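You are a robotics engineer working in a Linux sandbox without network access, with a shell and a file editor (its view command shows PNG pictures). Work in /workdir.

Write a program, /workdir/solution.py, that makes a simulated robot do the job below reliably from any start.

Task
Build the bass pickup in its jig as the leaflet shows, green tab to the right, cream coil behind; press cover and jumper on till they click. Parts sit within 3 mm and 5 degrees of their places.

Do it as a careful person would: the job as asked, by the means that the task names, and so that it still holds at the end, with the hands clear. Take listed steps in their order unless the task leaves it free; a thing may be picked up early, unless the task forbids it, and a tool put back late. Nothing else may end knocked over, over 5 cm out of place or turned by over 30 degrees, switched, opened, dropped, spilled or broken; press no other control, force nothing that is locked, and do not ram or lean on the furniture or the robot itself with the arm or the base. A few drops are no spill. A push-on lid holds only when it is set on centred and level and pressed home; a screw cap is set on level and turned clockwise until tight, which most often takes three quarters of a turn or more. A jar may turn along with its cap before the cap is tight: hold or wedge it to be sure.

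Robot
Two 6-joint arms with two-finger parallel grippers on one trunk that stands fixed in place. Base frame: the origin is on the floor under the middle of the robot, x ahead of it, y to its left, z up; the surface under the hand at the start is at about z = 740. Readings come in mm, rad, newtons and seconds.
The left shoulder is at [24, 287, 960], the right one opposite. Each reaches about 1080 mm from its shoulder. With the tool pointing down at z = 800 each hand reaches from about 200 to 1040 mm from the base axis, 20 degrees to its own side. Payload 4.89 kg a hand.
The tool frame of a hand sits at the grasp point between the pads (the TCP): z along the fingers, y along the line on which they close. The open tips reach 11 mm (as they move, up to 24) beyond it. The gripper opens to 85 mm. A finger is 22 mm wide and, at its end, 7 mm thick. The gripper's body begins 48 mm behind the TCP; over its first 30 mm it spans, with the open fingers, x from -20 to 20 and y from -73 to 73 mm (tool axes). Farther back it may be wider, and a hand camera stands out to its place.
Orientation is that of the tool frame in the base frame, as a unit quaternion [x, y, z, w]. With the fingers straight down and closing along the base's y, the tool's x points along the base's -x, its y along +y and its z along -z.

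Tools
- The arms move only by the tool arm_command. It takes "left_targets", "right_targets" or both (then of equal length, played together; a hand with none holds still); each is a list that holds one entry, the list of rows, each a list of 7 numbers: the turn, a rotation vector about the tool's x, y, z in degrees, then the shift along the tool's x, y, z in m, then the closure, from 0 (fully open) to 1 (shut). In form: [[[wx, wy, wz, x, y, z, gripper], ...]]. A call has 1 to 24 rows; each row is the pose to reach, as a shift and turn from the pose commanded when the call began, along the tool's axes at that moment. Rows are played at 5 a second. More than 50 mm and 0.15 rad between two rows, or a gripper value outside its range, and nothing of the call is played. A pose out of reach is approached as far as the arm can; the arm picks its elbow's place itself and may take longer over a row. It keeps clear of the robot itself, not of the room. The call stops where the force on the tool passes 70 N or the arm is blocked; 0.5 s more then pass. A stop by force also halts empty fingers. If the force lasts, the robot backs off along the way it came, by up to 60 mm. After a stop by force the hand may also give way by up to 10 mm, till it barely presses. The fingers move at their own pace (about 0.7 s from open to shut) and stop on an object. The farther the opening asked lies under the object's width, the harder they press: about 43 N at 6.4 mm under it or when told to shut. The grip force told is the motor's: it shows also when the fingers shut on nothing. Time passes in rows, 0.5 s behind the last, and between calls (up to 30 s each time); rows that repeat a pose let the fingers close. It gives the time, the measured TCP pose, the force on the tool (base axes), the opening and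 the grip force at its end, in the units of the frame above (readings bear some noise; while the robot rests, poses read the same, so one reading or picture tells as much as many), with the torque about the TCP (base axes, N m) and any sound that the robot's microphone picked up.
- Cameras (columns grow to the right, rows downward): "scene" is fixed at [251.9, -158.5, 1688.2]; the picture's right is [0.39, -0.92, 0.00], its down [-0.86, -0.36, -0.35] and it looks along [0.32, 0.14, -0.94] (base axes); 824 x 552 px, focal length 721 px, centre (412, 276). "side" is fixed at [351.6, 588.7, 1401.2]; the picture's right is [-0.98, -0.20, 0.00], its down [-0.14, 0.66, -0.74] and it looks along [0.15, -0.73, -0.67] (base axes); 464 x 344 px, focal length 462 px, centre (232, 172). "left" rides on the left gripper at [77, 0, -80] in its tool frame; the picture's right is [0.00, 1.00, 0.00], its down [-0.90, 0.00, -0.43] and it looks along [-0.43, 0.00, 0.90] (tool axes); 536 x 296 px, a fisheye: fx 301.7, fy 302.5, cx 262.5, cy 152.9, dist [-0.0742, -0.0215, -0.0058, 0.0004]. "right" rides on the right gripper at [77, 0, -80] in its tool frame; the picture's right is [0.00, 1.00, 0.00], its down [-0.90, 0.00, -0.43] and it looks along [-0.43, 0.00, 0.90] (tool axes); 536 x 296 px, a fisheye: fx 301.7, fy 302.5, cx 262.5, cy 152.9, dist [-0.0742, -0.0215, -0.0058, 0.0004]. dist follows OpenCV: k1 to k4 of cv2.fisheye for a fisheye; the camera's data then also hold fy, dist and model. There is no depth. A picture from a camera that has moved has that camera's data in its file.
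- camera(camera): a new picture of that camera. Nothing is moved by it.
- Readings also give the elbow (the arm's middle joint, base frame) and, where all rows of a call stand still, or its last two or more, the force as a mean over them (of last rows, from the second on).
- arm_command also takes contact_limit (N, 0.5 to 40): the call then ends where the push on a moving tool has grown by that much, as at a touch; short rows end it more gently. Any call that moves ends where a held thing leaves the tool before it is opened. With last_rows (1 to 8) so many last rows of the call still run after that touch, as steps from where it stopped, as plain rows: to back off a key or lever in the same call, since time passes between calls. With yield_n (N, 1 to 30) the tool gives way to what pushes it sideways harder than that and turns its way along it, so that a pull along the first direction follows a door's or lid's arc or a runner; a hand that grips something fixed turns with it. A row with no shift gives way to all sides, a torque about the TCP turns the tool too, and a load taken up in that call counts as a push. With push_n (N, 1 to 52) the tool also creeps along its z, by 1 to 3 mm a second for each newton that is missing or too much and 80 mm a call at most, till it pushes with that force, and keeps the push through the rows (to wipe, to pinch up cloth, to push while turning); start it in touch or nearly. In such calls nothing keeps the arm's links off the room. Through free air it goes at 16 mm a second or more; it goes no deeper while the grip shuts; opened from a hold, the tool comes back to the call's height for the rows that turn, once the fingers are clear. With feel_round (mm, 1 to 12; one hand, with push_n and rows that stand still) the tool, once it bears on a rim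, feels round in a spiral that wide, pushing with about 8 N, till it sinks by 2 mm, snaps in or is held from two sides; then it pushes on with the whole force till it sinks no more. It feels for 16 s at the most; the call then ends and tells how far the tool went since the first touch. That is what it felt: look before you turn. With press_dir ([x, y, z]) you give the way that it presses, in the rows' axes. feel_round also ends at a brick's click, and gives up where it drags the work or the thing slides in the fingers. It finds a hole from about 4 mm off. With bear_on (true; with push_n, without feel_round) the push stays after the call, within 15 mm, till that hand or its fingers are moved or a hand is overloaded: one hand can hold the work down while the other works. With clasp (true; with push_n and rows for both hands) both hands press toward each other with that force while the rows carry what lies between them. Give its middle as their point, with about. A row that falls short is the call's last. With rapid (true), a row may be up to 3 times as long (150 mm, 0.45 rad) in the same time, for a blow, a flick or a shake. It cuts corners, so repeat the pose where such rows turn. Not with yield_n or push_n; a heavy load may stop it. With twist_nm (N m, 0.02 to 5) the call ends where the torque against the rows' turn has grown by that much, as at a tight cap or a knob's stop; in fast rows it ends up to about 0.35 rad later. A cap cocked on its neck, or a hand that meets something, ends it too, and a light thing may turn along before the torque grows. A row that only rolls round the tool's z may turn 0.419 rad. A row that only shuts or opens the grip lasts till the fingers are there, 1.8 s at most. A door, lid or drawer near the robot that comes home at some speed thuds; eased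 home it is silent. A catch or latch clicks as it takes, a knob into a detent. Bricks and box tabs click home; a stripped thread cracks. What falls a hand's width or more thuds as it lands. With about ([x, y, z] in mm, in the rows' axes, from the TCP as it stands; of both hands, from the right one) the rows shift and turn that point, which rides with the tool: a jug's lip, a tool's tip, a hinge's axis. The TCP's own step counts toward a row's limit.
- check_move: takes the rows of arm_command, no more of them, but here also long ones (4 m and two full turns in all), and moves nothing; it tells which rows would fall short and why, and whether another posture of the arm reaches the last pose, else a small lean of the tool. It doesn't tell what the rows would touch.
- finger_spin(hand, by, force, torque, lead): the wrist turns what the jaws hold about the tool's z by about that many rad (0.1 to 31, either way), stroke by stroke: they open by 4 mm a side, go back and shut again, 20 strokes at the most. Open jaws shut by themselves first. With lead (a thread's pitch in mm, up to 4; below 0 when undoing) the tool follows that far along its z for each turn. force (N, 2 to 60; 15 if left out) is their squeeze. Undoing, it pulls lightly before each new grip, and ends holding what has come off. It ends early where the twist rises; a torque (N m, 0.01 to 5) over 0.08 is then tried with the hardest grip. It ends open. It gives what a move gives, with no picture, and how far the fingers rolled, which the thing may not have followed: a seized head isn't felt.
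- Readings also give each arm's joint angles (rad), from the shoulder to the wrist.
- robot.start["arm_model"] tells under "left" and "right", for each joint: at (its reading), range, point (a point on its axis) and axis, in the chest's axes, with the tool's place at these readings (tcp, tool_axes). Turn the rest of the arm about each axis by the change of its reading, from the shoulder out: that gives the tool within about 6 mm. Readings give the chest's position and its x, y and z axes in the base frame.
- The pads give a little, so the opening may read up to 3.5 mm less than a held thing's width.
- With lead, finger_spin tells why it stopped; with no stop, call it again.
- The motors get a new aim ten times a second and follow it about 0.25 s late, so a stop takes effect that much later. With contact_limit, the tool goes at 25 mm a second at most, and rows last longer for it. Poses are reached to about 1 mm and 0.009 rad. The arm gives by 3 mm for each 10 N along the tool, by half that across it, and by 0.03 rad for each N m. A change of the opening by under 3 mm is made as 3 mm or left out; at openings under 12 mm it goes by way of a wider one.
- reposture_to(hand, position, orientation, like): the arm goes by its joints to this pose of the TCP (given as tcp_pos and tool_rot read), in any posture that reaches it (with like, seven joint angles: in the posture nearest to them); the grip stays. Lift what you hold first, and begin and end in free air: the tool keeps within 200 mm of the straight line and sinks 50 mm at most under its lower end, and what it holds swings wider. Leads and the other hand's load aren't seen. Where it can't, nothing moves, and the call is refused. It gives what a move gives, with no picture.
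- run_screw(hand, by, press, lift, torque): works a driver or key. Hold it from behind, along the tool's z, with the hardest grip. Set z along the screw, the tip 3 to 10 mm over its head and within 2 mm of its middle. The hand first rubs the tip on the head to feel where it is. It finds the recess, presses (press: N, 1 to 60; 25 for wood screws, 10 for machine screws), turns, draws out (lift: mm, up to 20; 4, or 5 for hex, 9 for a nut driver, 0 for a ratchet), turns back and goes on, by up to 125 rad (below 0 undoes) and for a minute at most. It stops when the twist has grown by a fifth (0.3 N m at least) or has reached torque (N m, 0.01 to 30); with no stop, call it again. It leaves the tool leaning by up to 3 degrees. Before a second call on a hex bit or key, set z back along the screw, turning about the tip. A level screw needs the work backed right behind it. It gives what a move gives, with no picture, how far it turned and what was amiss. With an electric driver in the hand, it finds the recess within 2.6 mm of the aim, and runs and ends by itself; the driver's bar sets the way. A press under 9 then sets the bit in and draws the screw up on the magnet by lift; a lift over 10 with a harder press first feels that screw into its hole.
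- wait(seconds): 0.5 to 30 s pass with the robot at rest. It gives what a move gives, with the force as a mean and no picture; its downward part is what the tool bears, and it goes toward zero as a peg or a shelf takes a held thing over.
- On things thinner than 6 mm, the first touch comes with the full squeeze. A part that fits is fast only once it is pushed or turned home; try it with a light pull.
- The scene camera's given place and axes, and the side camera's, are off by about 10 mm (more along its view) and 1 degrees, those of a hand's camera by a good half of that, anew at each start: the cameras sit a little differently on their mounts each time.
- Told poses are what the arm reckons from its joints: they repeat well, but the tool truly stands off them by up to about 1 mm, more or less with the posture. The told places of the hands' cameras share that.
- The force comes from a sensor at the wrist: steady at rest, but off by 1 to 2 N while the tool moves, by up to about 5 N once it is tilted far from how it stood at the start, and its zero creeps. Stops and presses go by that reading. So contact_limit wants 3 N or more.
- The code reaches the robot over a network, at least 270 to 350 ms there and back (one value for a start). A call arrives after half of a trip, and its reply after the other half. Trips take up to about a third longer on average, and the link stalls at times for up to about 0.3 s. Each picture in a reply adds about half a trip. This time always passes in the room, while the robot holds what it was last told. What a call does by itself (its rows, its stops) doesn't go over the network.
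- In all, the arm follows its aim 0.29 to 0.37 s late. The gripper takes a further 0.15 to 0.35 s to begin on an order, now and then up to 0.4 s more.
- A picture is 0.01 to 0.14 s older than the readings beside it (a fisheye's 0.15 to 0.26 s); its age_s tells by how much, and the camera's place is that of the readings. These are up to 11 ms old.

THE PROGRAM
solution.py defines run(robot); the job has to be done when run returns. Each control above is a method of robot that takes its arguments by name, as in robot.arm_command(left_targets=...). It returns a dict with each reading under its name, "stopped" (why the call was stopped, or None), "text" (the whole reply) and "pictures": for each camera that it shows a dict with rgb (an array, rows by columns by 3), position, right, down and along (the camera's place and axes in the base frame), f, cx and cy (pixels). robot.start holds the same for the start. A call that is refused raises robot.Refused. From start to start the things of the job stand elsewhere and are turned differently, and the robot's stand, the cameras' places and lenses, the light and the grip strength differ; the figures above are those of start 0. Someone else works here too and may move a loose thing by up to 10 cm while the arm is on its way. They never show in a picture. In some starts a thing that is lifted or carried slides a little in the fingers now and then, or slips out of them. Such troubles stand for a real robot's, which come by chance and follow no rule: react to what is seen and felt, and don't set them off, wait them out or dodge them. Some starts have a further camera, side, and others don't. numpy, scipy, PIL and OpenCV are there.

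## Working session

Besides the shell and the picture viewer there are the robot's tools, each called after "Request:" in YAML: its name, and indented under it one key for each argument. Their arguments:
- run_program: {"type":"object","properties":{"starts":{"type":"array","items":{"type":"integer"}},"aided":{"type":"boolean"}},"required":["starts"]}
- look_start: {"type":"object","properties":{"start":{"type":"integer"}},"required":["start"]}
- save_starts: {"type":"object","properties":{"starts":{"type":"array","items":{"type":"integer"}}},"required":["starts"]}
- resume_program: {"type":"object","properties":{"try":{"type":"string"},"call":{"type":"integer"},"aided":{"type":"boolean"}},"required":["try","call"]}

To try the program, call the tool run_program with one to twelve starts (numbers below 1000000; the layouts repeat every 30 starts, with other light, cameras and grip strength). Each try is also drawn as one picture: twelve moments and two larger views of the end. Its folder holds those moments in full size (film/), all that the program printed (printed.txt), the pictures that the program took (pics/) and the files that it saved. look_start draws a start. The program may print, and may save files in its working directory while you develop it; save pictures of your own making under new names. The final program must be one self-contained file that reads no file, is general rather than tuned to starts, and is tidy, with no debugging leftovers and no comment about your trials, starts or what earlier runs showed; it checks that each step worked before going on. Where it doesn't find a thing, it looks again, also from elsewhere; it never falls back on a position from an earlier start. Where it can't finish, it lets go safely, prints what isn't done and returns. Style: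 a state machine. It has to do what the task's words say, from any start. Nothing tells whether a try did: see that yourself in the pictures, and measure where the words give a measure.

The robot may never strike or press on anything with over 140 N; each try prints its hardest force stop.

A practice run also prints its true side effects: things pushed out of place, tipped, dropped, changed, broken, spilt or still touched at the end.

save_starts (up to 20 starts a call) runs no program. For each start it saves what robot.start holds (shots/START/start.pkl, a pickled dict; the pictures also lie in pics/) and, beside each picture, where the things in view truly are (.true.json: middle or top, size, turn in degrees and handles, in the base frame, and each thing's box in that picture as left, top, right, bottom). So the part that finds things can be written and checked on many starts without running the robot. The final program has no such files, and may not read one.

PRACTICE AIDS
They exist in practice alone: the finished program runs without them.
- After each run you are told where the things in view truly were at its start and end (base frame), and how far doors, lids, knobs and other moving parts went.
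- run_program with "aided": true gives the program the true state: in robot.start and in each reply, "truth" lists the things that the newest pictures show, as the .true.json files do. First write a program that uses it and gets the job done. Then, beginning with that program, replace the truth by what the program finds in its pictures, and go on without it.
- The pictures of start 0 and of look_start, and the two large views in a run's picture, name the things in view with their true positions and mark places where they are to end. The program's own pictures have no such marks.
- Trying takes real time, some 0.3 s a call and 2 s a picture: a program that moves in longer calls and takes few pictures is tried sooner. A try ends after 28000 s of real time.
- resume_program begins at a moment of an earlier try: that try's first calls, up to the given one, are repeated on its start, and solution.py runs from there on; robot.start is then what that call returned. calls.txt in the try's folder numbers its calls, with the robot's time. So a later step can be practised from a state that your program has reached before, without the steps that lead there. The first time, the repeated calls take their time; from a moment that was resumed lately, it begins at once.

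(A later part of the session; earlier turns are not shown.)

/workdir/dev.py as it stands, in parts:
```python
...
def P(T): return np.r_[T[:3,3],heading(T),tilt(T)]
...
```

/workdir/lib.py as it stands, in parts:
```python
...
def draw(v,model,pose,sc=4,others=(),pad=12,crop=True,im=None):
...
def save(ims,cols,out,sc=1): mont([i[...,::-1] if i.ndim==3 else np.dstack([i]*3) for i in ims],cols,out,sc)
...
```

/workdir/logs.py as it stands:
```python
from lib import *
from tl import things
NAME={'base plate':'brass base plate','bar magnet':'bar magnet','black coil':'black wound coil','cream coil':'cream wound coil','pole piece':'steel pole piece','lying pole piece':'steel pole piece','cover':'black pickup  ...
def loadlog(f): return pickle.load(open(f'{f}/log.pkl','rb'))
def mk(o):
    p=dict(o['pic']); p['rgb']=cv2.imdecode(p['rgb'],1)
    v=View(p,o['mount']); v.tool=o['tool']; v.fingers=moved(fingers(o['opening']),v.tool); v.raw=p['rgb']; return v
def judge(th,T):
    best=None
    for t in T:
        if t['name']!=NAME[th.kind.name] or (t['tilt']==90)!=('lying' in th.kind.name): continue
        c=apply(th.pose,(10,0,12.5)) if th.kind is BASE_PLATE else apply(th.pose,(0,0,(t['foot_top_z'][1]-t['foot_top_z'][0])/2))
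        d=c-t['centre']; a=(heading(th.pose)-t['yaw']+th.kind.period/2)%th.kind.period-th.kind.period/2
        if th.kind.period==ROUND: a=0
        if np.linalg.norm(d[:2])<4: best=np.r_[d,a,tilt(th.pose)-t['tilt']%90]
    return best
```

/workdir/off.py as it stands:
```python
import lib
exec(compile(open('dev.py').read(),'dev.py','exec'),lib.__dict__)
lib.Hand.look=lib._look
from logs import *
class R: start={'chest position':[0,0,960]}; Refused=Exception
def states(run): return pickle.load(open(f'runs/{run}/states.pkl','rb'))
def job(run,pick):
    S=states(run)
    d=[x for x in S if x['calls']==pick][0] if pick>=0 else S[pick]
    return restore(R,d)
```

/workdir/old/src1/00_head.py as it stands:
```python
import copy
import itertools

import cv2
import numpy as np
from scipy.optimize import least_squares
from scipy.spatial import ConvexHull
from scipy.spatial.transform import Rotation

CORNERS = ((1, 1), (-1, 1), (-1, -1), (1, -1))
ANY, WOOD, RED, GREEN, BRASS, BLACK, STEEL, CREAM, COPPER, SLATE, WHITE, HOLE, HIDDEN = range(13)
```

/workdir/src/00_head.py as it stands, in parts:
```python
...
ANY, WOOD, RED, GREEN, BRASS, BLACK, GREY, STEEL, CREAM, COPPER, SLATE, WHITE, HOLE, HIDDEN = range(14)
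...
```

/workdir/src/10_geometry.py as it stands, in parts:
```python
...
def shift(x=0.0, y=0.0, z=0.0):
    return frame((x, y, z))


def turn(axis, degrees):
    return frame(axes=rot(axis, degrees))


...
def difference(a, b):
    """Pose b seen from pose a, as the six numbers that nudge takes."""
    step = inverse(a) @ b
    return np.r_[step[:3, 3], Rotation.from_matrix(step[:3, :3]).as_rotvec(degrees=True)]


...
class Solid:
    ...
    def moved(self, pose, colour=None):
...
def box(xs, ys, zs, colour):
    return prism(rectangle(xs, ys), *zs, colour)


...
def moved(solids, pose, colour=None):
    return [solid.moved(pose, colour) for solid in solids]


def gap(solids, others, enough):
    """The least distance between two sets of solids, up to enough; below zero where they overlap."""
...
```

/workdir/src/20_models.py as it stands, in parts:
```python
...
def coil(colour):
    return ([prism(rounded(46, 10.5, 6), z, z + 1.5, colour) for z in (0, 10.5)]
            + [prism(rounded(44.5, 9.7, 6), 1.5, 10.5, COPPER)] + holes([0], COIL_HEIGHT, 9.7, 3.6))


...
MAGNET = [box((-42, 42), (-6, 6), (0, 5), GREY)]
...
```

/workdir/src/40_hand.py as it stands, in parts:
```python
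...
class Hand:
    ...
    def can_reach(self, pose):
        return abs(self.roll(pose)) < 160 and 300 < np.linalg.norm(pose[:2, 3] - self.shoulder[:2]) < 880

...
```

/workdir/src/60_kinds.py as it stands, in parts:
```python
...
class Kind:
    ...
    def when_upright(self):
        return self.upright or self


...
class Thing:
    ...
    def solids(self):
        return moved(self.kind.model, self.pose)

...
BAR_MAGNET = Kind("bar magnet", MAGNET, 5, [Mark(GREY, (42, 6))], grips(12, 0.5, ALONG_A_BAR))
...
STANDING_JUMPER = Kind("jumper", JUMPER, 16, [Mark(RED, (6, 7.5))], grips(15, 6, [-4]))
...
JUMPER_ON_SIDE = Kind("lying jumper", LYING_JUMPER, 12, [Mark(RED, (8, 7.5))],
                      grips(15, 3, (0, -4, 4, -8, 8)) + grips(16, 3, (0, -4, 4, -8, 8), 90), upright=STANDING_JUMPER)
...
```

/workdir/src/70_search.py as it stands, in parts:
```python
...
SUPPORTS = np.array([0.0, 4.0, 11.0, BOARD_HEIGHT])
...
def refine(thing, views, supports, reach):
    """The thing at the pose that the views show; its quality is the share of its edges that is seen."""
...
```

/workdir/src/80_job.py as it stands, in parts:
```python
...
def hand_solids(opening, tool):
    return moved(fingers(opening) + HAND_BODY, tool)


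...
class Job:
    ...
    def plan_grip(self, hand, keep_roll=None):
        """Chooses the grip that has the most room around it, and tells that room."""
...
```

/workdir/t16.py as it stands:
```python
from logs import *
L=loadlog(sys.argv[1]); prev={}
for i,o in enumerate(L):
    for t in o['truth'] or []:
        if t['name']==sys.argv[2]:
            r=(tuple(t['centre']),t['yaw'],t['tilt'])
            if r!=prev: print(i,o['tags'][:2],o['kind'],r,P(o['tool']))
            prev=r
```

```bash
cd /workdir && cat > sb.py <<'E'
import sys,re
for run in sys.argv[1:]:
    T=[l.rstrip() for l in open(f'runs/{run}/dev.txt')]; seen=set()
    for i,l in enumerate(T):
        if l.startswith(('Setback','Trace')) and l not in seen:
            seen.add(l); a=i
            while a>0 and not T[a].startswith(('-- approach','-- choose')): a-=1
            print('=====',run)
            out=[re.sub(r'; the commanded.*|stopped in row| hand\)|the force on the tool changed.*','',re.sub(r' +',' ',x))[:170] for x in T[a:i+1]]
            print(' | '.join(x for x in out if not x.startswith(('-- grasp','-- insert','over','-- press'))))
E
python sb.py 016_start{0,1,4,6,8,13,17}; cat > t18.py <<'E'
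from off import *
for run,c in (('016_start4',-1),('016_start10',-1),('016_start13',-1)):
    j=job(run,c); J=j.hand.jig; print(run,[(t.kind.name,difference(J,t.pose)[[0,1,5]]) for t in j.fixtures])
    t=[t for t in j.loose if t.kind.when_upright() is j.steps[0].kind][0]
    j.part=t; print(t.kind.name,difference(J,t.pose),[round(j.plan_grip(h),1) for h in j.hands])
    for g in t.kind.grips:
      for d in np.arange(0,360,t.kind.period):
        tool=t.pose@turn('z',d)@g.tool; H=hand_solids(g.width+7,tool)
        print(g.tool[:3,3],d,[h.can_reach(tool) for h in j.hands],[round(float(gap(H,t.solids(),30)),1) for t in j.fixtures],round(gap(H,moved([box((-600, -345), (-300, 300), (-15, 90), HIDDEN)],J),30),1))
E
python t18.py | sed 's/np.False_/F/g; s/np.True_/T/g'
```

```text
===== 016_start0
-- approach bar magnet left call 82 t 174 |  look 30 |  look 31 | Setback: the bar magnet is no longer at its place
===== 016_start1
-- approach cover left call 313 t 656 |  look 74 |  look 75 | -- line_up cover left call 320 t 672 |  look 76 | hold [ 0.3 0.09 -0.11 -0.06 0. 0.44] 0.13 [ 0.86 -0.07 -6.44 0.16 -0.47 -0.02] 0.73 | Setback: the cover has slid in the fingers
===== 016_start4
-- approach lying jumper right call 331 t 686 |  look 78 |  look 79 | -- line_up jumper right call 339 t 704 | Setback: the right hand did not get where it was sent ( 5 (right: the held thing left the tool
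===== 016_start4
-- approach lying jumper right call 367 t 756 |  look 92 |  look 93 | Setback: there is no room to grip the jumper
===== 016_start6
-- approach black coil right call 104 t 229 |  look 34 |  look 35 | Setback: the fingers did not get the black coil
===== 016_start6
-- approach pole piece right call 181 t 383 |  look 56 |  look 57 | -- line_up pole piece right call 188 t 397 |  look 58 | hold [ 0.24 0.06 0. -0.01 0. -0. ] 0.44 [ 0.12 0.05 0.06 -0.09 0.22 0. ] 0.44 |  look 59 | hold [ 0.13 0.05 0. -0.01 0. -0. ] 0.30 [ 0.09 0.04 0.01 -0.09 0.14 0. ] 0.30 | stack [ 1.43 -0.23 0.13 -0. -0. 0.15] 0.74 | down 11.08 [ -0.14 -0.25 -16.58 -0.33 0.02 0.09] [0.3 0.3 0.8] [-0.04, 0.04, 0.04]  5 (right:  | felt 9.58 [ 0.46 -0.25 -15.08 -0.49 -0.14 0.74] [ 0. -0.5 8.2] None | felt 2.08 [ 3.46 -0.25 -7.58 -0.41 0.26 0.09] [0.4 0.7 1.9]  6 (right: it sank and bears again, or is held from two sides | Setback: the pole piece does not go onto its seat
===== 016_start8
-- approach jumper left call 356 t 719 |  look 83 |  look 84 | Setback: the fingers did not get the jumper
===== 016_start13
-- approach bar magnet right call 84 t 182 |  look 30 |  look 31 | Setback: the fingers did not get the bar magnet
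===== 016_start13
-- approach cover left call 377 t 758 |  look 102 |  look 103 | Setback: the fingers met something on their way to the cover
===== 016_start13
-- choose cover left call 432 t 861 | Setback: there is no room to grip the jumper
===== 016_start17
-- approach pole piece right call 166 t 344 |  look 46 |  look 47 | -- line_up pole piece right call 173 t 357 | Setback: the right hand did not get where it was sent ( 4 (right: the held thing left the tool
===== 016_start17
-- approach jumper left call 396 t 806 |  look 97 |  look 98 | Setback: the jumper is no longer at its place
016_start4 [('leaflet', array([-16.76, 115.75,   0.16])), ('rack', array([  -0.96, -164.71,    0.16])), ('tray', array([-185.78,  -52.74,    0.16]))]
jumper [ 116.64 -129.98  -14.13   -0.04   -0.02  118.39] [np.float64(3.3), np.float64(-3.0)]
[-4.    0.   30.13] 0.0 [T, T] [30.0, -3.0, 30.0] 30
[-4.    0.   30.13] 180.0 [T, F] [30.0, 3.3, 30.0] 30
016_start10 [('leaflet', array([  1.5, 118.5,   0. ])), ('rack', array([   0. , -163.5,    0. ])), ('tray', array([-186. ,  -52.5,    0. ]))]
base plate [-281.76  -13.72   -8.31   -0.49   -5.01   -3.35] [np.float64(-1.0), -inf]
[41.5   0.   33.26] 0 [T, F] [30.0, 30.0, 14.3] -1.0
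[-41.5    0.    33.26] 0 [T, F] [30.0, 30.0, 30.0] -8.1
016_start13 [('leaflet', array([  0. , 115.5,   0. ])), ('rack', array([   0. , -163.5,    0. ])), ('tray', array([-186. ,  -52.5,    0. ]))]
lying jumper [239.77 140.79 -14.19   0.01   0.    88.71] [-inf, np.float64(-3.7)]
[ 0.    0.   27.13] 0.0 [F, T] [-16.0, 30.0, 30.0] 30
[ 0.    0.   27.13] 180.0 [F, F] [-16.0, 30.0, 30.0] 30
[-4.    0.   27.13] 0.0 [F, T] [-15.9, 30.0, 30.0] 30
[-4.    0.   27.13] 180.0 [F, F] [-17.7, 30.0, 30.0] 30
[ 4.    0.   27.13] 0.0 [F, T] [-17.7, 30.0, 30.0] 30
[ 4.    0.   27.13] 180.0 [F, F] [-16.0, 30.0, 30.0] 30
[-8.    0.   27.13] 0.0 [F, T] [-16.0, 30.0, 30.0] 30
[-8.    0.   27.13] 180.0 [F, F] [-18.2, 30.0, 30.0] 30
[ 8.    0.   27.13] 0.0 [F, T] [-18.2, 30.0, 30.0] 30
[ 8.    0.   27.13] 180.0 [F, F] [-16.0, 30.0, 30.0] 30
[ 0.    0.   27.11] 0.0 [F, T] [-11.6, 30.0, 30.0] 30
[ 0.    0.   27.11] 180.0 [F, T] [-11.6, 30.0, 30.0] 30
[-0.   -4.   27.11] 0.0 [F, T] [-7.6, 30.0, 30.0] 30
[-0.   -4.   27.11] 180.0 [F, T] [-15.3, 30.0, 30.0] 30
[ 0.    4.   27.11] 0.0 [F, T] [-15.3, 30.0, 30.0] 30
[ 0.    4.   27.11] 180.0 [F, T] [-7.6, 30.0, 30.0] 30
[-0.   -8.   27.11] 0.0 [F, T] [-3.7, 30.0, 30.0] 30
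[-0.   -8.   27.11] 180.0 [F, T] [-19.2, 30.0, 30.0] 30
[ 0.    8.   27.11] 0.0 [F, T] [-19.2, 30.0, 30.0] 30
[ 0.    8.   27.11] 180.0 [F, T] [-4.7, 30.0, 30.0] 30
```

```bash
cd /workdir && python t16.py runs/016_start4 "red jumper" | cut -c1-110; python t16.py runs/016_start13 "black pickup cover" | head -3| cut -c1-110;  python t16.py runs/016_start0 "bar magnet" | head -3| cut -c1-110; python t16.py runs/016_start17 "red jumper"| cut -c1-110; cat > t17.py <<'E'
from off import *
ims=[]
L=loadlog('runs/016_start0'); vs=[mk(L[30]),mk(L[31])]; o=L[30]
th=refine(Thing(BAR_MAGNET,o['pose']),vs,740+SUPPORTS,9); print(P(o['pose']),P(th.pose),th.quality)
ims+=[cv2.resize(draw(v,MAGNET,th.pose,4,pad=24),(300,520)) for v in vs]
L=loadlog('runs/016_start4'); vs=[mk(L[78]),mk(L[79])]; o=L[78]
for k in (JUMPER_ON_SIDE,STANDING_JUMPER):
  for d in (0,90):
    th=refine(Thing(k,o['pose']@turn('z',d)),vs,[740],9); print(k.name,P(o['pose']),P(th.pose),th.quality)
ims+=[cv2.resize(draw(v,th.kind.model,th.pose,6,pad=24),(450,520)) for v in vs]
L=loadlog('runs/016_start6'); v=mk(L[59]); o=L[59]
print([(t['name'][:8],t['centre'],t['tilt']) for t in o['truth'] if abs(t['centre'][0]-585)<20 and abs(t['centre'][1]-10)<50], P(o['tool']),P(o['jig']))
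print([(t['name'][:8],t['centre'],t['tilt']) for t in L[60]['truth'] if abs(t['centre'][0]-585)<20 and abs(t['centre'][1]-10)<50 or t['tilt']])
im=draw(v,moved(coil(BLACK),shift(0,-11,8)),o['jig']@shift(1.43,-0.23,0.13),4,pad=14); ims.append(cv2.resize(im,(400,520)))
save(ims,5,'v/a.png',0.78)
E
python t17.py
```

```text
0 ['calibrate', 'g'] None ((510.0, -76.0, 746.0), -33.0, 90) [554.3   29.95 972.05 179.92 179.82]
80 ['survey', 'g'] jumper ((505.0, -57.0, 748.0), -152.0, 0) [734.8  -44.02 923.76 179.99 174.9 ]
0 ['calibrate', 'g'] None ((686.0, 212.0, 750.0), -94.0, 0) [554.5   30.46 971.84 179.91 179.89]
104 ['survey', 'g'] cover ((712.0, 255.0, 750.0), -93.0, 0) [ 704.44  134.61  922.98 -179.79  175.01]
118 ['line_up', 'g'] cover ((634.0, 60.0, 809.0), -90.0, 0) [634.14  30.43 832.19  90.12 179.96]
0 ['calibrate', 'g'] None ((555.0, 143.0, 753.0), -83.0, 0) [554.25  30.2  971.7  179.69 179.89]
60 ['line_up', 'g'] bar magnet ((635.0, -40.0, 786.0), -90.0, 1) [634.12 -40.51 807.2   90.07 179.76]
61 ['line_up', 'g'] bar magnet ((635.0, -40.0, 771.0), -90.0, 0) [634.21 -40.36 792.7   89.57 179.6 ]
0 ['calibrate', 'g'] None ((510.0, -259.0, 746.0), 50.0, 90) [ 554.41   30.6   970.7  -179.96  179.81]
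94 ['find_holes', 'g'] lying jumper ((485.0, 10.0, 746.0), 90.0, 90) [484.07  53.18 781.07 -89.74 145.25]
97 ['look_closely', 'approach'] jumper ((485.0, 12.0, 748.0), -90.0, 0) [482.72 -34.74 846.46  90.19 179.79]
98 ['look_closely', 'approach'] jumper ((460.0, 89.0, 748.0), -82.0, 0) [485.5   14.64 812.7   90.18 179.7 ]
113 ['line_up', 'g'] jumper ((585.0, -50.0, 793.0), 90.0, 0) [584.23 -53.61 814.32 -90.17 179.81]
114 ['line_up', 'g'] jumper ((585.0, -50.0, 779.0), 90.0, 0) [584.21 -53.83 800.29 -90.17 179.79]
115 ['finish', 'g'] jumper ((585.0, -50.0, 765.0), 90.0, 0) [584.55   2.1  837.81  90.03 179.79]
[372.65 189.48 739.31 -71.27   0.  ] [379.8  191.71 740.   -83.24   0.  ] 0.07198814436861627
lying jumper [510.72 -74.82 740.34 146.13   0.  ] [510.19 -74.99 740.   146.58   0.  ] 0.7688064237321167
lying jumper [510.72 -74.82 740.34 146.13   0.  ] [ 510.2   -74.48  740.02 -122.66    0.  ] 0.6412489652393077
jumper [510.72 -74.82 740.34 146.13   0.  ] [510.65 -75.33 739.96 146.33   0.  ] 0.7915955224086771
jumper [510.72 -74.82 740.34 146.13   0.  ] [ 511.82  -74.55  739.99 -123.94    0.  ] 0.40480629719758565
[('brass ba', [585.0, 0.0, 766.0], 0), ('bar magn', [585.0, 9.0, 759.0], 0), ('cream wo', [596.0, 10.0, 768.0], 0), ('black wo', [574.0, 9.0, 768.0], 0), ('steel po', [574.0, 38.0, 791.0], 1)] [573.07  37.38 816.77  89.93 179.64] [584.33   9.77 754.   -90.06   0.02]
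[('brass ba', [585.0, 0.0, 766.0], 0), ('bar magn', [585.0, 10.0, 759.0], 0), ('cream wo', [595.0, 11.0, 768.0], 0), ('black wo', [573.0, 11.0, 768.0], 0), ('red jump', [391.0, -108.0, 746.0], 90)]
```

View /workdir/v/a.png

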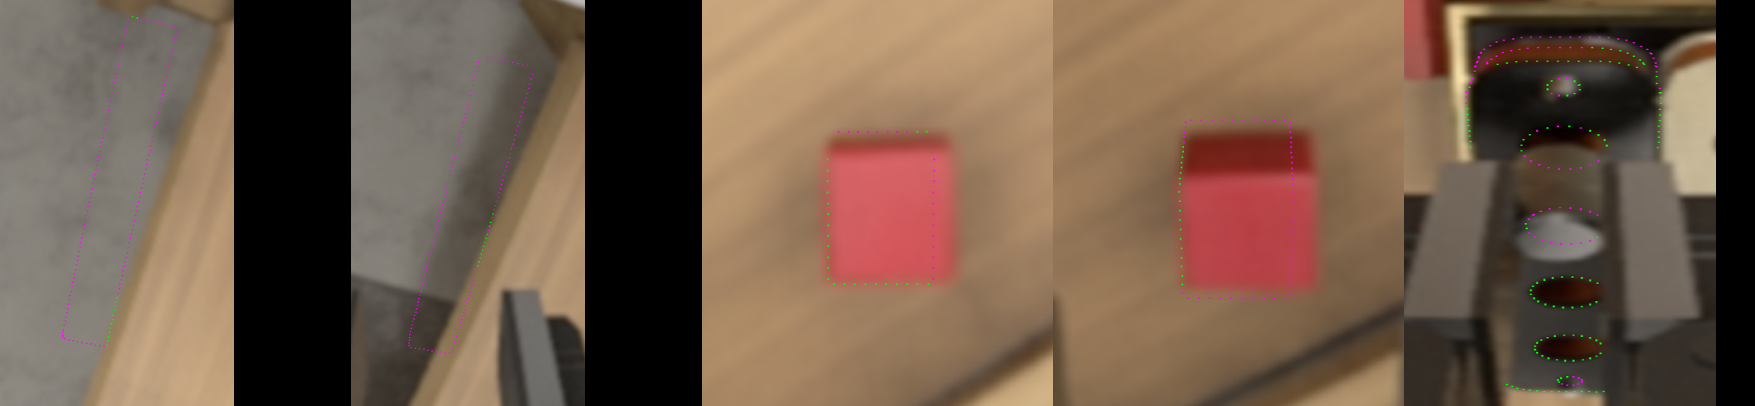

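```bash
cd /workdir && wc -l src/*.py dev.py && cat src/00_head.py src/10_geometry.py src/20_models.py
```

```text
   24 src/00_head.py
  157 src/10_geometry.py
   46 src/20_models.py
  197 src/30_vision.py
  143 src/40_hand.py
   46 src/50_jig.py
  114 src/60_kinds.py
  127 src/70_search.py
  444 src/80_job.py
   77 dev.py
 1375 total
import copy
import itertools
import re
from dataclasses import dataclass

import cv2
import numpy as np
from scipy.optimize import least_squares
from scipy.spatial import ConvexHull
from scipy.spatial.transform import Rotation

CORNERS = ((1, 1), (-1, 1), (-1, -1), (1, -1))
ANY, WOOD, RED, GREEN, BRASS, BLACK, GREY, STEEL, CREAM, COPPER, SLATE, WHITE, HOLE, HIDDEN = range(14)




class Setback(Exception):
    """A step has not worked as it should."""


def require(condition, trouble):
    if not condition:
        raise Setback(trouble)
# ---------------------------------------------------------------- geometry

def rot(axis, degrees):
    return Rotation.from_euler(axis, degrees, degrees=True).as_matrix()


def frame(position=(0, 0, 0), axes=np.eye(3)):
    pose = np.eye(4)
    pose[:3, :3], pose[:3, 3] = axes, position
    return pose


def shift(x=0.0, y=0.0, z=0.0):
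    return frame((x, y, z))


def turn(axis, degrees):
    return frame(axes=rot(axis, degrees))


def nudge(step):
    """The pose of six numbers: a shift in mm and a rotation vector in degrees."""
    return frame(step[:3], cv2.Rodrigues(np.radians(np.array(step[3:6], float)))[0])


def inverse(pose):
    return frame(-pose[:3, 3] @ pose[:3, :3], pose[:3, :3].T)


def apply(pose, points):
    return np.asarray(points, float) @ pose[:3, :3].T + pose[:3, 3]


def unit(vectors):
    return vectors / (np.linalg.norm(vectors, axis=-1, keepdims=True) + 1e-12)


def heading(pose):
    return np.degrees(np.arctan2(pose[1, 0], pose[0, 0]))


def tilt(pose):
    return np.degrees(np.arccos(np.clip(pose[2, 2], -1, 1)))


def wrap(degrees):
    return (degrees + 180) % 360 - 180


def raised(pose, height):
    return shift(z=height) @ pose


def difference(a, b):
    """Pose b seen from pose a, as the six numbers that nudge takes."""
    step = inverse(a) @ b
    return np.r_[step[:3, 3], Rotation.from_matrix(step[:3, :3]).as_rotvec(degrees=True)]


def distance(a, b):
    return np.linalg.norm(a[:3, 3] - b[:3, 3])


def angle(a, b):
    return np.linalg.norm(difference(a, b)[3:])


class Solid:
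    """A convex solid of one colour between two rings of corners."""

    def __init__(self, lower, upper, colour):
        lower, upper = np.array(lower, float), np.array(upper, float)
        self.rings, self.colour = (lower, upper), colour
        corners = np.vstack([lower, upper])
        self.planes = np.unique(np.round(ConvexHull(corners).equations, 4), axis=0)
        self.middle = corners.mean(0)
        self.radius = np.linalg.norm(corners - self.middle, axis=1).max()
        starts = np.vstack([lower, upper, lower])
        ends = np.vstack([np.roll(lower, 1, 0), np.roll(upper, 1, 0), upper])
        points, tangents = [], []
        for a, b in zip(starts, ends):
            length = np.linalg.norm(b - a)
            if length > 0.4:
                count = max(1, round(length / 1.2))
                points.append(a + np.outer((np.arange(count) + 0.5) / count, b - a))
                tangents.append(np.tile((b - a) / length, (count, 1)))
        self.points, self.tangents = np.vstack(points), np.vstack(tangents)

    def moved(self, pose, colour=None):
        other = copy.copy(self)
        normals = self.planes[:, :3] @ pose[:3, :3].T
        other.planes = np.c_[normals, self.planes[:, 3] - normals @ pose[:3, 3]]
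        other.rings = tuple(apply(pose, ring) for ring in self.rings)
        other.middle, other.points = apply(pose, self.middle), apply(pose, self.points)
        other.tangents = self.tangents @ pose[:3, :3].T
        other.colour = colour or self.colour
        return other

    def clearance(self, points):
        """How far points lie outside the solid, at least; below zero inside it."""
        return (points @ self.planes[:, :3].T + self.planes[:, 3]).max(-1)


def prism(outline, low, high, colour):
    outline = np.array(outline, float)
    return Solid(*(np.c_[outline, np.full(len(outline), z)] for z in (low, high)), colour)


def rectangle(xs, ys):
    return [(xs[0], ys[0]), (xs[1], ys[0]), (xs[1], ys[1]), (xs[0], ys[1])]


def box(xs, ys, zs, colour):
    return prism(rectangle(xs, ys), *zs, colour)


def rounded(half_x, half_y, radius):
    arcs = [(sx, sy, np.radians(90 * k + a)) for k, (sx, sy) in enumerate(CORNERS) for a in (0, 30, 60, 90)]
    return [(sx * (half_x - radius) + radius * np.cos(a), sy * (half_y - radius) + radius * np.sin(a))
            for sx, sy, a in arcs]


def cylinder(x, y, diameter, low, high, colour):
    count = 24 if diameter > 5 else 12
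    around = np.arange(count) * 2 * np.pi / count
    radius = diameter / (1 + np.cos(np.pi / count))
    return prism(np.c_[x + radius * np.cos(around), y + radius * np.sin(around)], low, high, colour)


def moved(solids, pose, colour=None):
    return [solid.moved(pose, colour) for solid in solids]


def gap(solids, others, enough):
    """The least distance between two sets of solids, up to enough; below zero where they overlap."""
    least = enough
    for a, b in itertools.product(solids, others):
        if max(a.clearance(b.middle) - b.radius, b.clearance(a.middle) - a.radius) < least:
            least = min(least, a.clearance(b.points[::2]).min(), b.clearance(a.points[::2]).min())
    return least


def cast(solids, origin, rays):
    """Range and colour of the first solid along each unit ray."""
    ranges, colours = np.full(len(rays), np.inf), np.zeros(len(rays), int)
    for solid in solids:
        to_middle = solid.middle - origin
        near = np.flatnonzero(to_middle @ to_middle - (rays @ to_middle) ** 2 < solid.radius ** 2)
        slope = rays[near] @ solid.planes[:, :3].T + 1e-12
        crossing = -(solid.planes[:, :3] @ origin + solid.planes[:, 3]) / slope
        enter = np.where(slope < 0, crossing, -np.inf).max(1)
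        leave = np.where(slope > 0, crossing, np.inf).min(1)
        hit = (enter < leave) & (enter > 0) & (enter < ranges[near])
        ranges[near[hit]], colours[near[hit]] = enter[hit], solid.colour
    return ranges, colours


# ---------------------------------------------------------------- the kit
# Each part has its origin under its middle, x along its length and z up. The jig's origin lies on
# its board between the corner stops, with x toward the green tab (right) and y toward the back.

BOARD_HEIGHT = 14.2
PIN_X, ROW_Y = 41.5, 11.0
POLE_XS = (-28.5, -9.5, 9.5, 28.5)
PLATE_TOP, COIL_SEAT, COIL_HEIGHT, POLE_LENGTH = 3.0, 8.0, 12.0, 22.0


def corner_stop(sx, sy):
    def leg(foot, top):
        return Solid(*([(sx * x, sy * y, z) for x, y in rectangle(*extent)]
                       for extent, z in ((foot, 0.8), (top, 5.5))), RED)
    return [leg(((34, 56), (25.3, 31)), ((34, 56), (26.7, 31))),
            leg(((50.3, 56), (13, 27)), ((51.7, 56), (13, 27)))]


def holes(rows, height, pole_size, pin_size):
    sizes = [(x, pole_size) for x in POLE_XS] + [(x, pin_size) for x in (-PIN_X, PIN_X)]
    return [cylinder(x, y, size, height - 0.1, height + 0.03, HOLE) for x, size in sizes for y in rows]


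def coil(colour):
    return ([prism(rounded(46, 10.5, 6), z, z + 1.5, colour) for z in (0, 10.5)]
            + [prism(rounded(44.5, 9.7, 6), 1.5, 10.5, COPPER)] + holes([0], COIL_HEIGHT, 9.7, 3.6))


JIG = ([solid for corner in CORNERS for solid in corner_stop(*corner)]
       + [cylinder(72 * sx, 36 * sy, 6.2, 0.6, 1.1, STEEL) for sx, sy in CORNERS])
BOARD = [box((-82, 82), (-46.5, 46.5), (-BOARD_HEIGHT, 0), WOOD)]
PLATE = ([box((-49.6, 49.6), (-24.5, 24.5), (0, PLATE_TOP), BRASS), box((49.6, 70), (-11, 11), (1.2, 2.8), GREEN)]
         + [box((36 * sx, 47.5 * sx), (6.5 * sy, 22.3 * sy), (PLATE_TOP, COIL_SEAT), BLACK) for sx, sy in CORNERS]
         + [box((42.5 * sx, 47.5 * sx), (-7, 7), (PLATE_TOP, COIL_SEAT), BLACK) for sx in (-1, 1)]
         + [cylinder(PIN_X * sx, ROW_Y * sy, 3, COIL_SEAT, 25, HIDDEN) for sx, sy in CORNERS])
MAGNET = [box((-42, 42), (-6, 6), (0, 5), GREY)]
POLE = [cylinder(0, 0, 9, 0, POLE_LENGTH - 0.6, HIDDEN), cylinder(0, 0, 8.4, POLE_LENGTH - 0.6, POLE_LENGTH, STEEL)]
COVER = [prism(rounded(50, 25, 3), 0, 20, BLACK)] + holes((-ROW_Y, ROW_Y), 20, 10.4, 4)
JUMPER = [box((-6, 6), (-7.5, 7.5), (0, 16), RED)]
LYING_JUMPER = [box((-8, 8), (-7.5, 7.5), (0, 12), RED)]
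# Only the upper band of a lying pole looks like steel; its flanks mirror the bench.
LYING_POLE = [box((-11, 11), (-3.2, 3.2), (6.8, 7.8), STEEL)]
RACK = [box((-166, 166), (-15.5, 15.5), (0, 11), WOOD)]
TRAY = [box((-47, 47), (-56, 56), (0, 4), SLATE)] + [box((x - 4, x + 4), (-54, 54), (4, 11), WOOD) for x in (-24, 24)]
LEAFLET = [Solid(*([(x, y, z) for x, y in rectangle((-214, 214), ys)] for ys, z in (((-4, 200), 0), ((130, 145), 270))),
                 WHITE)]
```

```bash
cd /workdir && cat src/30_vision.py src/40_hand.py
```

```text
# ---------------------------------------------------------------- pictures

# Middle and spread of each colour as log brightness, log red/green and log green/blue.
PALETTE = {
    WOOD: ((4.75, 0.26, 0.34), (0.45, 0.055, 0.065)),
    RED: ((4.35, 0.92, 0.07), (0.50, 0.22, 0.14)),
    GREEN: ((4.45, -0.40, 0.28), (0.40, 0.16, 0.11)),
    BRASS: ((5.10, 0.12, 0.40), (0.35, 0.035, 0.07)),
    BLACK: ((3.85, 0.05, 0.03), (0.42, 0.05, 0.06)),
    STEEL: ((4.85, 0.035, 0.025), (0.25, 0.05, 0.06)),
    WHITE: ((5.35, 0.02, 0.03), (0.22, 0.05, 0.06)),
    CREAM: ((5.27, 0.07, 0.18), (0.16, 0.035, 0.05)),
    COPPER: ((3.90, 0.75, 0.70), (0.40, 0.20, 0.24)),
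    SLATE: ((4.52, -0.045, -0.045), (0.33, 0.035, 0.045)),
}
# The other colours that a surface takes on in glare or shade, and how much they count.
LOOKS = {
    BLACK: {STEEL: 0.5},
    GREY: {BLACK: 1.0, STEEL: 1.0},
    STEEL: {WHITE: 1.0, BLACK: 0.5},
    WHITE: {STEEL: 1.0, CREAM: 1.0},
    CREAM: {WHITE: 1.0},
    BRASS: {CREAM: 1.0, WHITE: 1.0},
}


def tones(rgb):
    logs = np.log(rgb + 12.0)
    return np.stack([logs.mean(-1), logs[..., 0] - logs[..., 1], logs[..., 1] - logs[..., 2]], -1)


class View:
    """One picture of a hand camera, with the camera's place."""

    def __init__(self, picture, mount=np.zeros(6)):
        u, _, vt = np.linalg.svd(np.array([picture[name] for name in ("right", "down", "along")]).T)
        self.told = frame(picture["position"], u @ vt)
        self.remount(mount)
        self.focal = np.array([picture["f"], picture["fy"]])
        self.centre = np.array([picture["cx"], picture["cy"]])
        self.distortion = np.r_[picture["dist"][::-1], 1.0]
        self.rgb = cv2.GaussianBlur(picture["rgb"].astype(np.float32), (0, 0), 0.7)
        self.size = np.array(self.rgb.shape[1::-1])
        self.tones = tones(self.rgb)
        self.tones -= self._wood_tone() - np.float32(PALETTE[WOOD][0])
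        self.colours = self._classify()
        self.tool, self.fingers = None, []

    def remount(self, mount):
        self.pose = self.told @ nudge(mount)
        self.origin = self.pose[:3, 3]
        return self

    def _wood_tone(self):
        """The bench's tone in this picture, which tells the exposure and the colour cast."""
        samples, middle = self.tones[::4, ::4].reshape(-1, 3), np.float32(PALETTE[WOOD][0])
        for reach in (0.17, 0.12, 0.08, 0.06):
            wooden = (np.linalg.norm(samples[:, 1:] - middle[1:], axis=1) < reach) & (samples[:, 0] > 4)
            if wooden.sum() > 200:
                middle = np.median(samples[wooden], axis=0)
        return middle

    def _classify(self):
        shares = np.zeros(self.rgb.shape[:2] + (HIDDEN + 1,), np.float32)
        for colour, (middle, spread) in PALETTE.items():
            miss = (((self.tones - np.float32(middle)) / np.float32(spread)) ** 2).sum(-1)
            shares[..., colour] = (1 + miss / 8) ** -5.5 / np.prod(spread)
        mixing = np.eye(HIDDEN + 1, dtype=np.float32)
        for colour, looks in LOOKS.items():
            mixing[list(looks), colour] = list(looks.values())
        return shares / shares.sum(-1, keepdims=True) @ mixing

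    def project(self, points):
        local = (points - self.origin) @ self.pose[:3, :3]
        aside = np.hypot(local[..., 0], local[..., 1]) + 1e-9
        off_axis = np.arctan2(aside, local[..., 2])
        scale = off_axis * np.polyval(self.distortion, np.minimum(off_axis, 1.2) ** 2) / aside
        return local[..., :2] * scale[..., None] * self.focal + self.centre

    def rays(self, pixels):
        flat = (np.asarray(pixels, float) - self.centre) / self.focal
        radius = off_axis = np.linalg.norm(flat, axis=-1, keepdims=True)
        for _ in range(10):
            off_axis = radius / np.polyval(self.distortion, np.minimum(off_axis, 1.2) ** 2)
        return np.concatenate([unit(flat) * np.sin(off_axis), np.cos(off_axis)], -1) @ self.pose[:3, :3].T

    def on_level(self, pixels, height):
        rays = self.rays(pixels)
        return self.origin + rays * (height - self.origin[2]) / np.minimum(rays[..., 2:], -0.05)

    def shows(self, pixels, margin=2):
        inside = ((pixels > margin) & (pixels < self.size - 1 - margin)).all(-1)
        return inside & (np.linalg.norm((pixels - self.centre) / self.focal, axis=-1) < 0.87)

    def blobs(self, share, smallest):
        """Middle pixel and area of each patch in which the share is above a half."""
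        count, _, stats, middles = cv2.connectedComponentsWithStats((share > 0.5).astype(np.uint8))
        return [(middles[k], stats[k, 4]) for k in range(1, count) if stats[k, 4] >= smallest]


def sample(image, pixels):
    pixels = pixels.astype(np.float32)
    return cv2.remap(image, pixels[..., 0], pixels[..., 1], cv2.INTER_CUBIC, borderMode=cv2.BORDER_REPLICATE)


class Edges:
    """The colour edges that a model should show in a view, and the picture's edges near each."""

    def __init__(self, view, model, pose, reach, others=()):
        self.view = view
        solids = moved(model, pose)
        self._predict(solids, solids + view.fingers + list(others))
        self.points = apply(inverse(pose), self.points)
        self.offsets, self.strengths = np.zeros((2, len(self.points), 3))
        if len(self.points):
            self._search(reach)

    def _predict(self, solids, scene):
        view = self.view
        points = np.vstack([solid.points for solid in solids if solid.colour != HIDDEN])
        tangents = np.vstack([solid.tangents for solid in solids if solid.colour != HIDDEN])
        sight = points - view.origin
        ranges = np.linalg.norm(sight, axis=1)
        across = np.cross(unit(sight), tangents)
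        keep = view.shows(view.project(points), 4) & (np.linalg.norm(across, axis=1) > 0.3)
        keep[keep] = cast(scene, view.origin, unit(sight[keep]))[0] > ranges[keep] - 0.6
        points, sight, across, tangents = points[keep], sight[keep], unit(across[keep]), tangents[keep]
        sides = [cast(scene, view.origin, unit(sight + k * across))[1] for k in (-0.1, 0.1, -0.8, 0.8)]
        keep = (sides[0] != sides[1]) & (np.array(sides) != HIDDEN).all(0)
        keep &= ((sides[0] == sides[2]) | (sides[2] != sides[1])) & ((sides[1] == sides[3]) | (sides[3] != sides[0]))
        self.points, self.before, self.after = points[keep], sides[0][keep], sides[1][keep]
        self.pixels = view.project(self.points)
        self.normals = unit(view.project(self.points + 0.1 * tangents[keep]) - self.pixels)[:, ::-1] * (1, -1)
        sense = ((view.project(self.points + 0.1 * across[keep]) - self.pixels) * self.normals).sum(1)
        self.normals *= np.sign(sense)[:, None]

    def _search(self, reach):
        view, rows = self.view, np.arange(len(self.points))[:, None]
        steps = np.arange(-reach - 2, reach + 2.1, 0.5)
        lines = self.pixels[:, None] + self.normals[:, None] * steps[:, None]
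        rgb = sample(view.rgb, lines)
        change = rgb[:, 5:-3] - rgb[:, 3:-5]
        slope = np.hypot(change.mean(-1), 2.5 * change.std(-1))
        level = (rgb[:, 8:] + rgb[:, :-8]).mean(-1) / 2 + 30
        nearest = np.clip(np.round(lines), 0, view.size - 1).astype(int)
        shares = [view.colours[nearest[..., 1], nearest[..., 0], side[:, None]] for side in (self.before, self.after)]
        lead = shares[0] - shares[1]
        darker = 3 * (rgb[:, :-8] - rgb[:, 8:]).mean(-1) / level
        darker *= ((self.after == HOLE) * 1.0 - (self.before == HOLE))[:, None]
        belief = np.clip(1.5 * np.maximum(lead[:, :-8] - lead[:, 8:], darker), 0, 1)
        score = belief * np.clip(slope / level / 0.08, 0, 1) * view.shows(lines[:, 4:-4])
        left, middle, right = slope[:, :-2], slope[:, 1:-1], slope[:, 2:]
        score = score[:, 1:-1] * ((middle > left) & (middle >= right))
        places = steps[5:-5] + 0.25 * (right - left) / np.maximum(2 * middle - left - right, 1e-6)
        best = np.argsort(-score, axis=1)[:, :3]
        self.strengths = score[rows, best]
        self.offsets = np.where(self.strengths > 0, places[rows, best], 0)

    def displacement(self, pose):
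        return ((self.view.project(apply(pose, self.points)) - self.pixels) * self.normals).sum(1)


def align(edges, displacements, spreads, start, reach):
    """The numbers, near zero within their spreads, that best lay the predicted edges on the seen ones.

    Also gives how well each edge point is matched, from 0 to 1.
    """
    offsets, strengths = (np.vstack([getattr(e, name) for e in edges]) for name in ("offsets", "strengths"))
    rows, numbers, prior = np.arange(len(offsets)), np.array(start, float), np.diag(np.asarray(spreads, float) ** -2)
    now = displacements(numbers)
    slopes = np.stack([(displacements(numbers + step) - now) / 0.01 for step in 0.01 * np.eye(len(numbers))], 1)
    for width in np.geomspace(max(reach / 2, 1), 0.8, 12):
        misses = offsets - (now + slopes @ (numbers - start))[:, None]
        weights = strengths / (1 + (misses / width) ** 2) ** 2
        best = weights.argmax(1)
        weighted = slopes.T * weights[rows, best] / width ** 2
        numbers += np.linalg.solve(weighted @ slopes + prior, weighted @ misses[rows, best] - prior @ numbers)
    return numbers, (strengths * np.exp(-(misses / 1.5) ** 2)).max(1)


def fit(model, guess, views, spreads, reach=8, others=()):
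    """The model's pose that best explains the views, and the share of its edges that is seen there.

    spreads tell how far it may be from the guess along and about its own axes (mm, degrees).
    """
    numbers, match = np.zeros(6), 0.0
    for span in (reach, min(reach, 5), 3):
        pose = guess @ nudge(numbers)
        edges = [Edges(view, model, pose, span, others) for view in views]
        if sum(len(e.points) for e in edges) < 4:
            return guess, 0.0
        numbers, matched = align(
            edges, lambda n: np.concatenate([e.displacement(guess @ nudge(n)) for e in edges]), spreads, numbers, span)
        match = matched.mean()
    return guess @ nudge(numbers), match




# ---------------------------------------------------------------- the hands

FULL_OPENING = 85.0
FINGERS_DOWN = np.diag([-1.0, 1.0, -1.0])
CAMERA_PLACE, CAMERA_SIGHT = np.array([77.0, 0.0, -80.0]), unit(np.array([-0.43, 0.0, 0.9]))
HAND_BODY = [box((-38, 38), (-45, 45), (-142, -78), HIDDEN), cylinder(0, 0, 110, -300, -142, HIDDEN),
             box((38, 104), (-22, 22), (-128, -70), HIDDEN)]


def tip_length(opening):
    """How far the finger tips reach beyond the TCP."""
    return np.interp(opening, (0, 12, 21, 34.5, 51, 68.4, 85), (23.8, 24.2, 24.0, 23.2, 20.8, 16.8, 11.0))


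def fingers(opening):
    """The fingers in the tool frame."""
    tip, inner = tip_length(opening), opening / 2
    return [box((-half, half), (s * (inner + near), s * (inner + far)), (tip - top, tip - foot), HIDDEN)
            for s in (-1, 1)
            for half, near, far, foot, top in ((11, 0, 7.3, 0, 38), (8, 7, 16, 10, 42), (19, 0, 31, 42, 102))]


def pinch(opening, x, height, yaw=0.0, lean=0.0):
    """The tool pose that has the middle of the finger tips at that place.

    At yaw 0 the fingers close along y and the camera is toward -x; a lean above 0 lifts the camera.
    """
    axes = rot("z", yaw) @ rot("y", lean) @ FINGERS_DOWN
    return frame(np.array([x, 0, height]) - axes[:, 2] * tip_length(opening), axes)


def viewpoint(target, span, yaw=0.0, lean=0.0):
    """The tool pose from which the camera looks at the target over that span; straight down at lean 25."""
    axes = rot("z", yaw) @ rot("y", lean) @ FINGERS_DOWN
    return frame(target - axes @ (CAMERA_PLACE + span * CAMERA_SIGHT), axes)


def between(a, b, share):
    return a @ nudge(difference(a, b) * share)


class Hand:
    """One arm with its gripper and camera. Poses are kept in the base frame."""

    def __init__(self, robot, side):
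        self.robot, self.side = robot, side
        self.sign = 1 if side == "left" else -1
        self.mount, self.jig = np.zeros(6), None
        self.closure, self.clicked = 0.0, False
        self._read(robot.start)
        self.aim = self.pose
        self.told_cameras = [difference(self.pose, View(robot.start["pictures"][side]).told)]
        arm = robot.start["arm_model"][side]
        chest = frame(robot.start["chest position"], np.transpose(robot.start["chest axes"]))
        self.shoulder = apply(chest, arm["point"][0])
        self.wrist_offset = np.subtract(arm["tcp"], arm["point"][0]) @ arm["axis"][1]
        self.rest = frame(self.shoulder + (320, 80 * self.sign, 60), FINGERS_DOWN)

    def _read(self, reply):
        def reading(name):
            return np.array(reply[f"{self.side}_{name}"], float)
        self.reply = reply
        self.pose = frame(reading("tcp_pos"), Rotation.from_quat(reading("tool_rot")).as_matrix())
        self.force, self.opening = reading("ft_force"), float(reading("gripper_width"))

    def _play(self, poses, **options):
        """Plays one row for each pose; tells whether the call ran to its end."""
        steps = [difference(self.aim, pose) for pose in poses]
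        rows = [[float(value) for value in (*step[3:], *step[:3] / 1000, self.closure)] for step in steps]
        self._read(self.robot.arm_command(**{self.side + "_targets": [rows]}, **options))
        slack = 1.0 + 0.3 * np.linalg.norm(self.force)
        followed = distance(poses[-1], self.pose) < slack and angle(poses[-1], self.pose) < slack
        self.aim = between(poses[-1], self.pose, 0.4) if followed and not self.reply["stopped"] else self.pose
        self.clicked |= bool(re.search(r"^heard:.*(snap|click)", self.reply["text"], re.MULTILINE))
        return not self.reply["stopped"]

    def go(self, *goals, pace=40.0, hold=0, **options):
        """Moves in straight lines through the goals; tells whether nothing stopped it."""
        poses, last = [], self.aim
        for goal in goals:
            count = int(np.ceil(max(distance(last, goal) / pace, angle(last, goal) / 8) - 0.001))
            poses += [between(last, goal, (k + 1) / count) for k in range(count)]
            last = goal
        poses += [last] * hold
        return all(self._play(poses[k:k + 24], **options) for k in range(0, len(poses), 24))

    def reach(self, *goals, **options):
        """Moves through free air to the last goal."""
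        arrived = self.go(*goals, hold=1, **options)
        require(arrived and distance(self.pose, goals[-1]) < 6 and angle(self.pose, goals[-1]) < 4,
                f"the {self.side} hand did not get where it was sent ({self.reply['stopped'] or 'out of reach'})")

    def aim_opening(self, opening):
        """Has the fingers go to this opening during the next move."""
        self.closure = float(np.clip(1 - opening / FULL_OPENING, 0, 1))

    def set_opening(self, opening):
        self.aim_opening(opening)
        self.go(hold=5)

    def push(self, force, rows=6, **options):
        """Presses along the fingers."""
        self.go(hold=rows, push_n=force, **options)
        self.aim = self.pose

    def withdraw(self, length):
        """Backs away along the fingers, also where they rub on something as they leave."""
        goal = self.aim @ shift(z=-length)
        if not self.go(goal, pace=15):
            self.reach(goal, pace=15)

    def look(self):
        view = View(self.robot.camera(camera=self.side)["pictures"][self.side], self.mount)
        self.told_cameras.append(difference(self.pose, view.told))
        view.tool = view.told @ inverse(nudge(np.median(self.told_cameras, axis=0)))
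        view.fingers = moved(fingers(self.opening), view.tool)
        return view

    def bearing(self, position):
        """The heading of the arm's plane with the tool at that position."""
        x, y = position[:2] - self.shoulder[:2]
        return np.degrees(np.arctan2(y, x) - np.arcsin(np.clip(self.wrist_offset / np.hypot(x, y), -1, 1)))

    def roll(self, pose):
        """How far the wrist is rolled from the middle of its range."""
        return wrap(np.degrees(np.arctan2(-pose[0, 1], pose[1, 1])) - self.bearing(pose[:3, 3]))

    def can_reach(self, pose):
        return abs(self.roll(pose)) < 160 and 300 < np.linalg.norm(pose[:2, 3] - self.shoulder[:2]) < 880

    def travel(self, goal, height, farthest=np.inf):
        """Goes up, across at that height at least and down; it crosses and turns no farther ahead than that."""
        height = max(height, self.aim[2, 3], goal[2, 3])
        above = [raised(pose, height - pose[2, 3]) for pose in (self.aim, goal)]
        if angle(*above) < 25 and distance(*above) < 90:
            self.reach(*above, goal)
            return
        start, end = (shift(x=min(0, farthest - pose[0, 3])) @ pose for pose in above)
        middle = (start[:3, 3] + end[:3, 3]) / 2
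        yaw = self.bearing(middle) + (self.roll(start) + self.roll(end)) / 2
        self.reach(above[0], start, frame(middle, rot("z", yaw) @ FINGERS_DOWN), end, above[1], goal)
```

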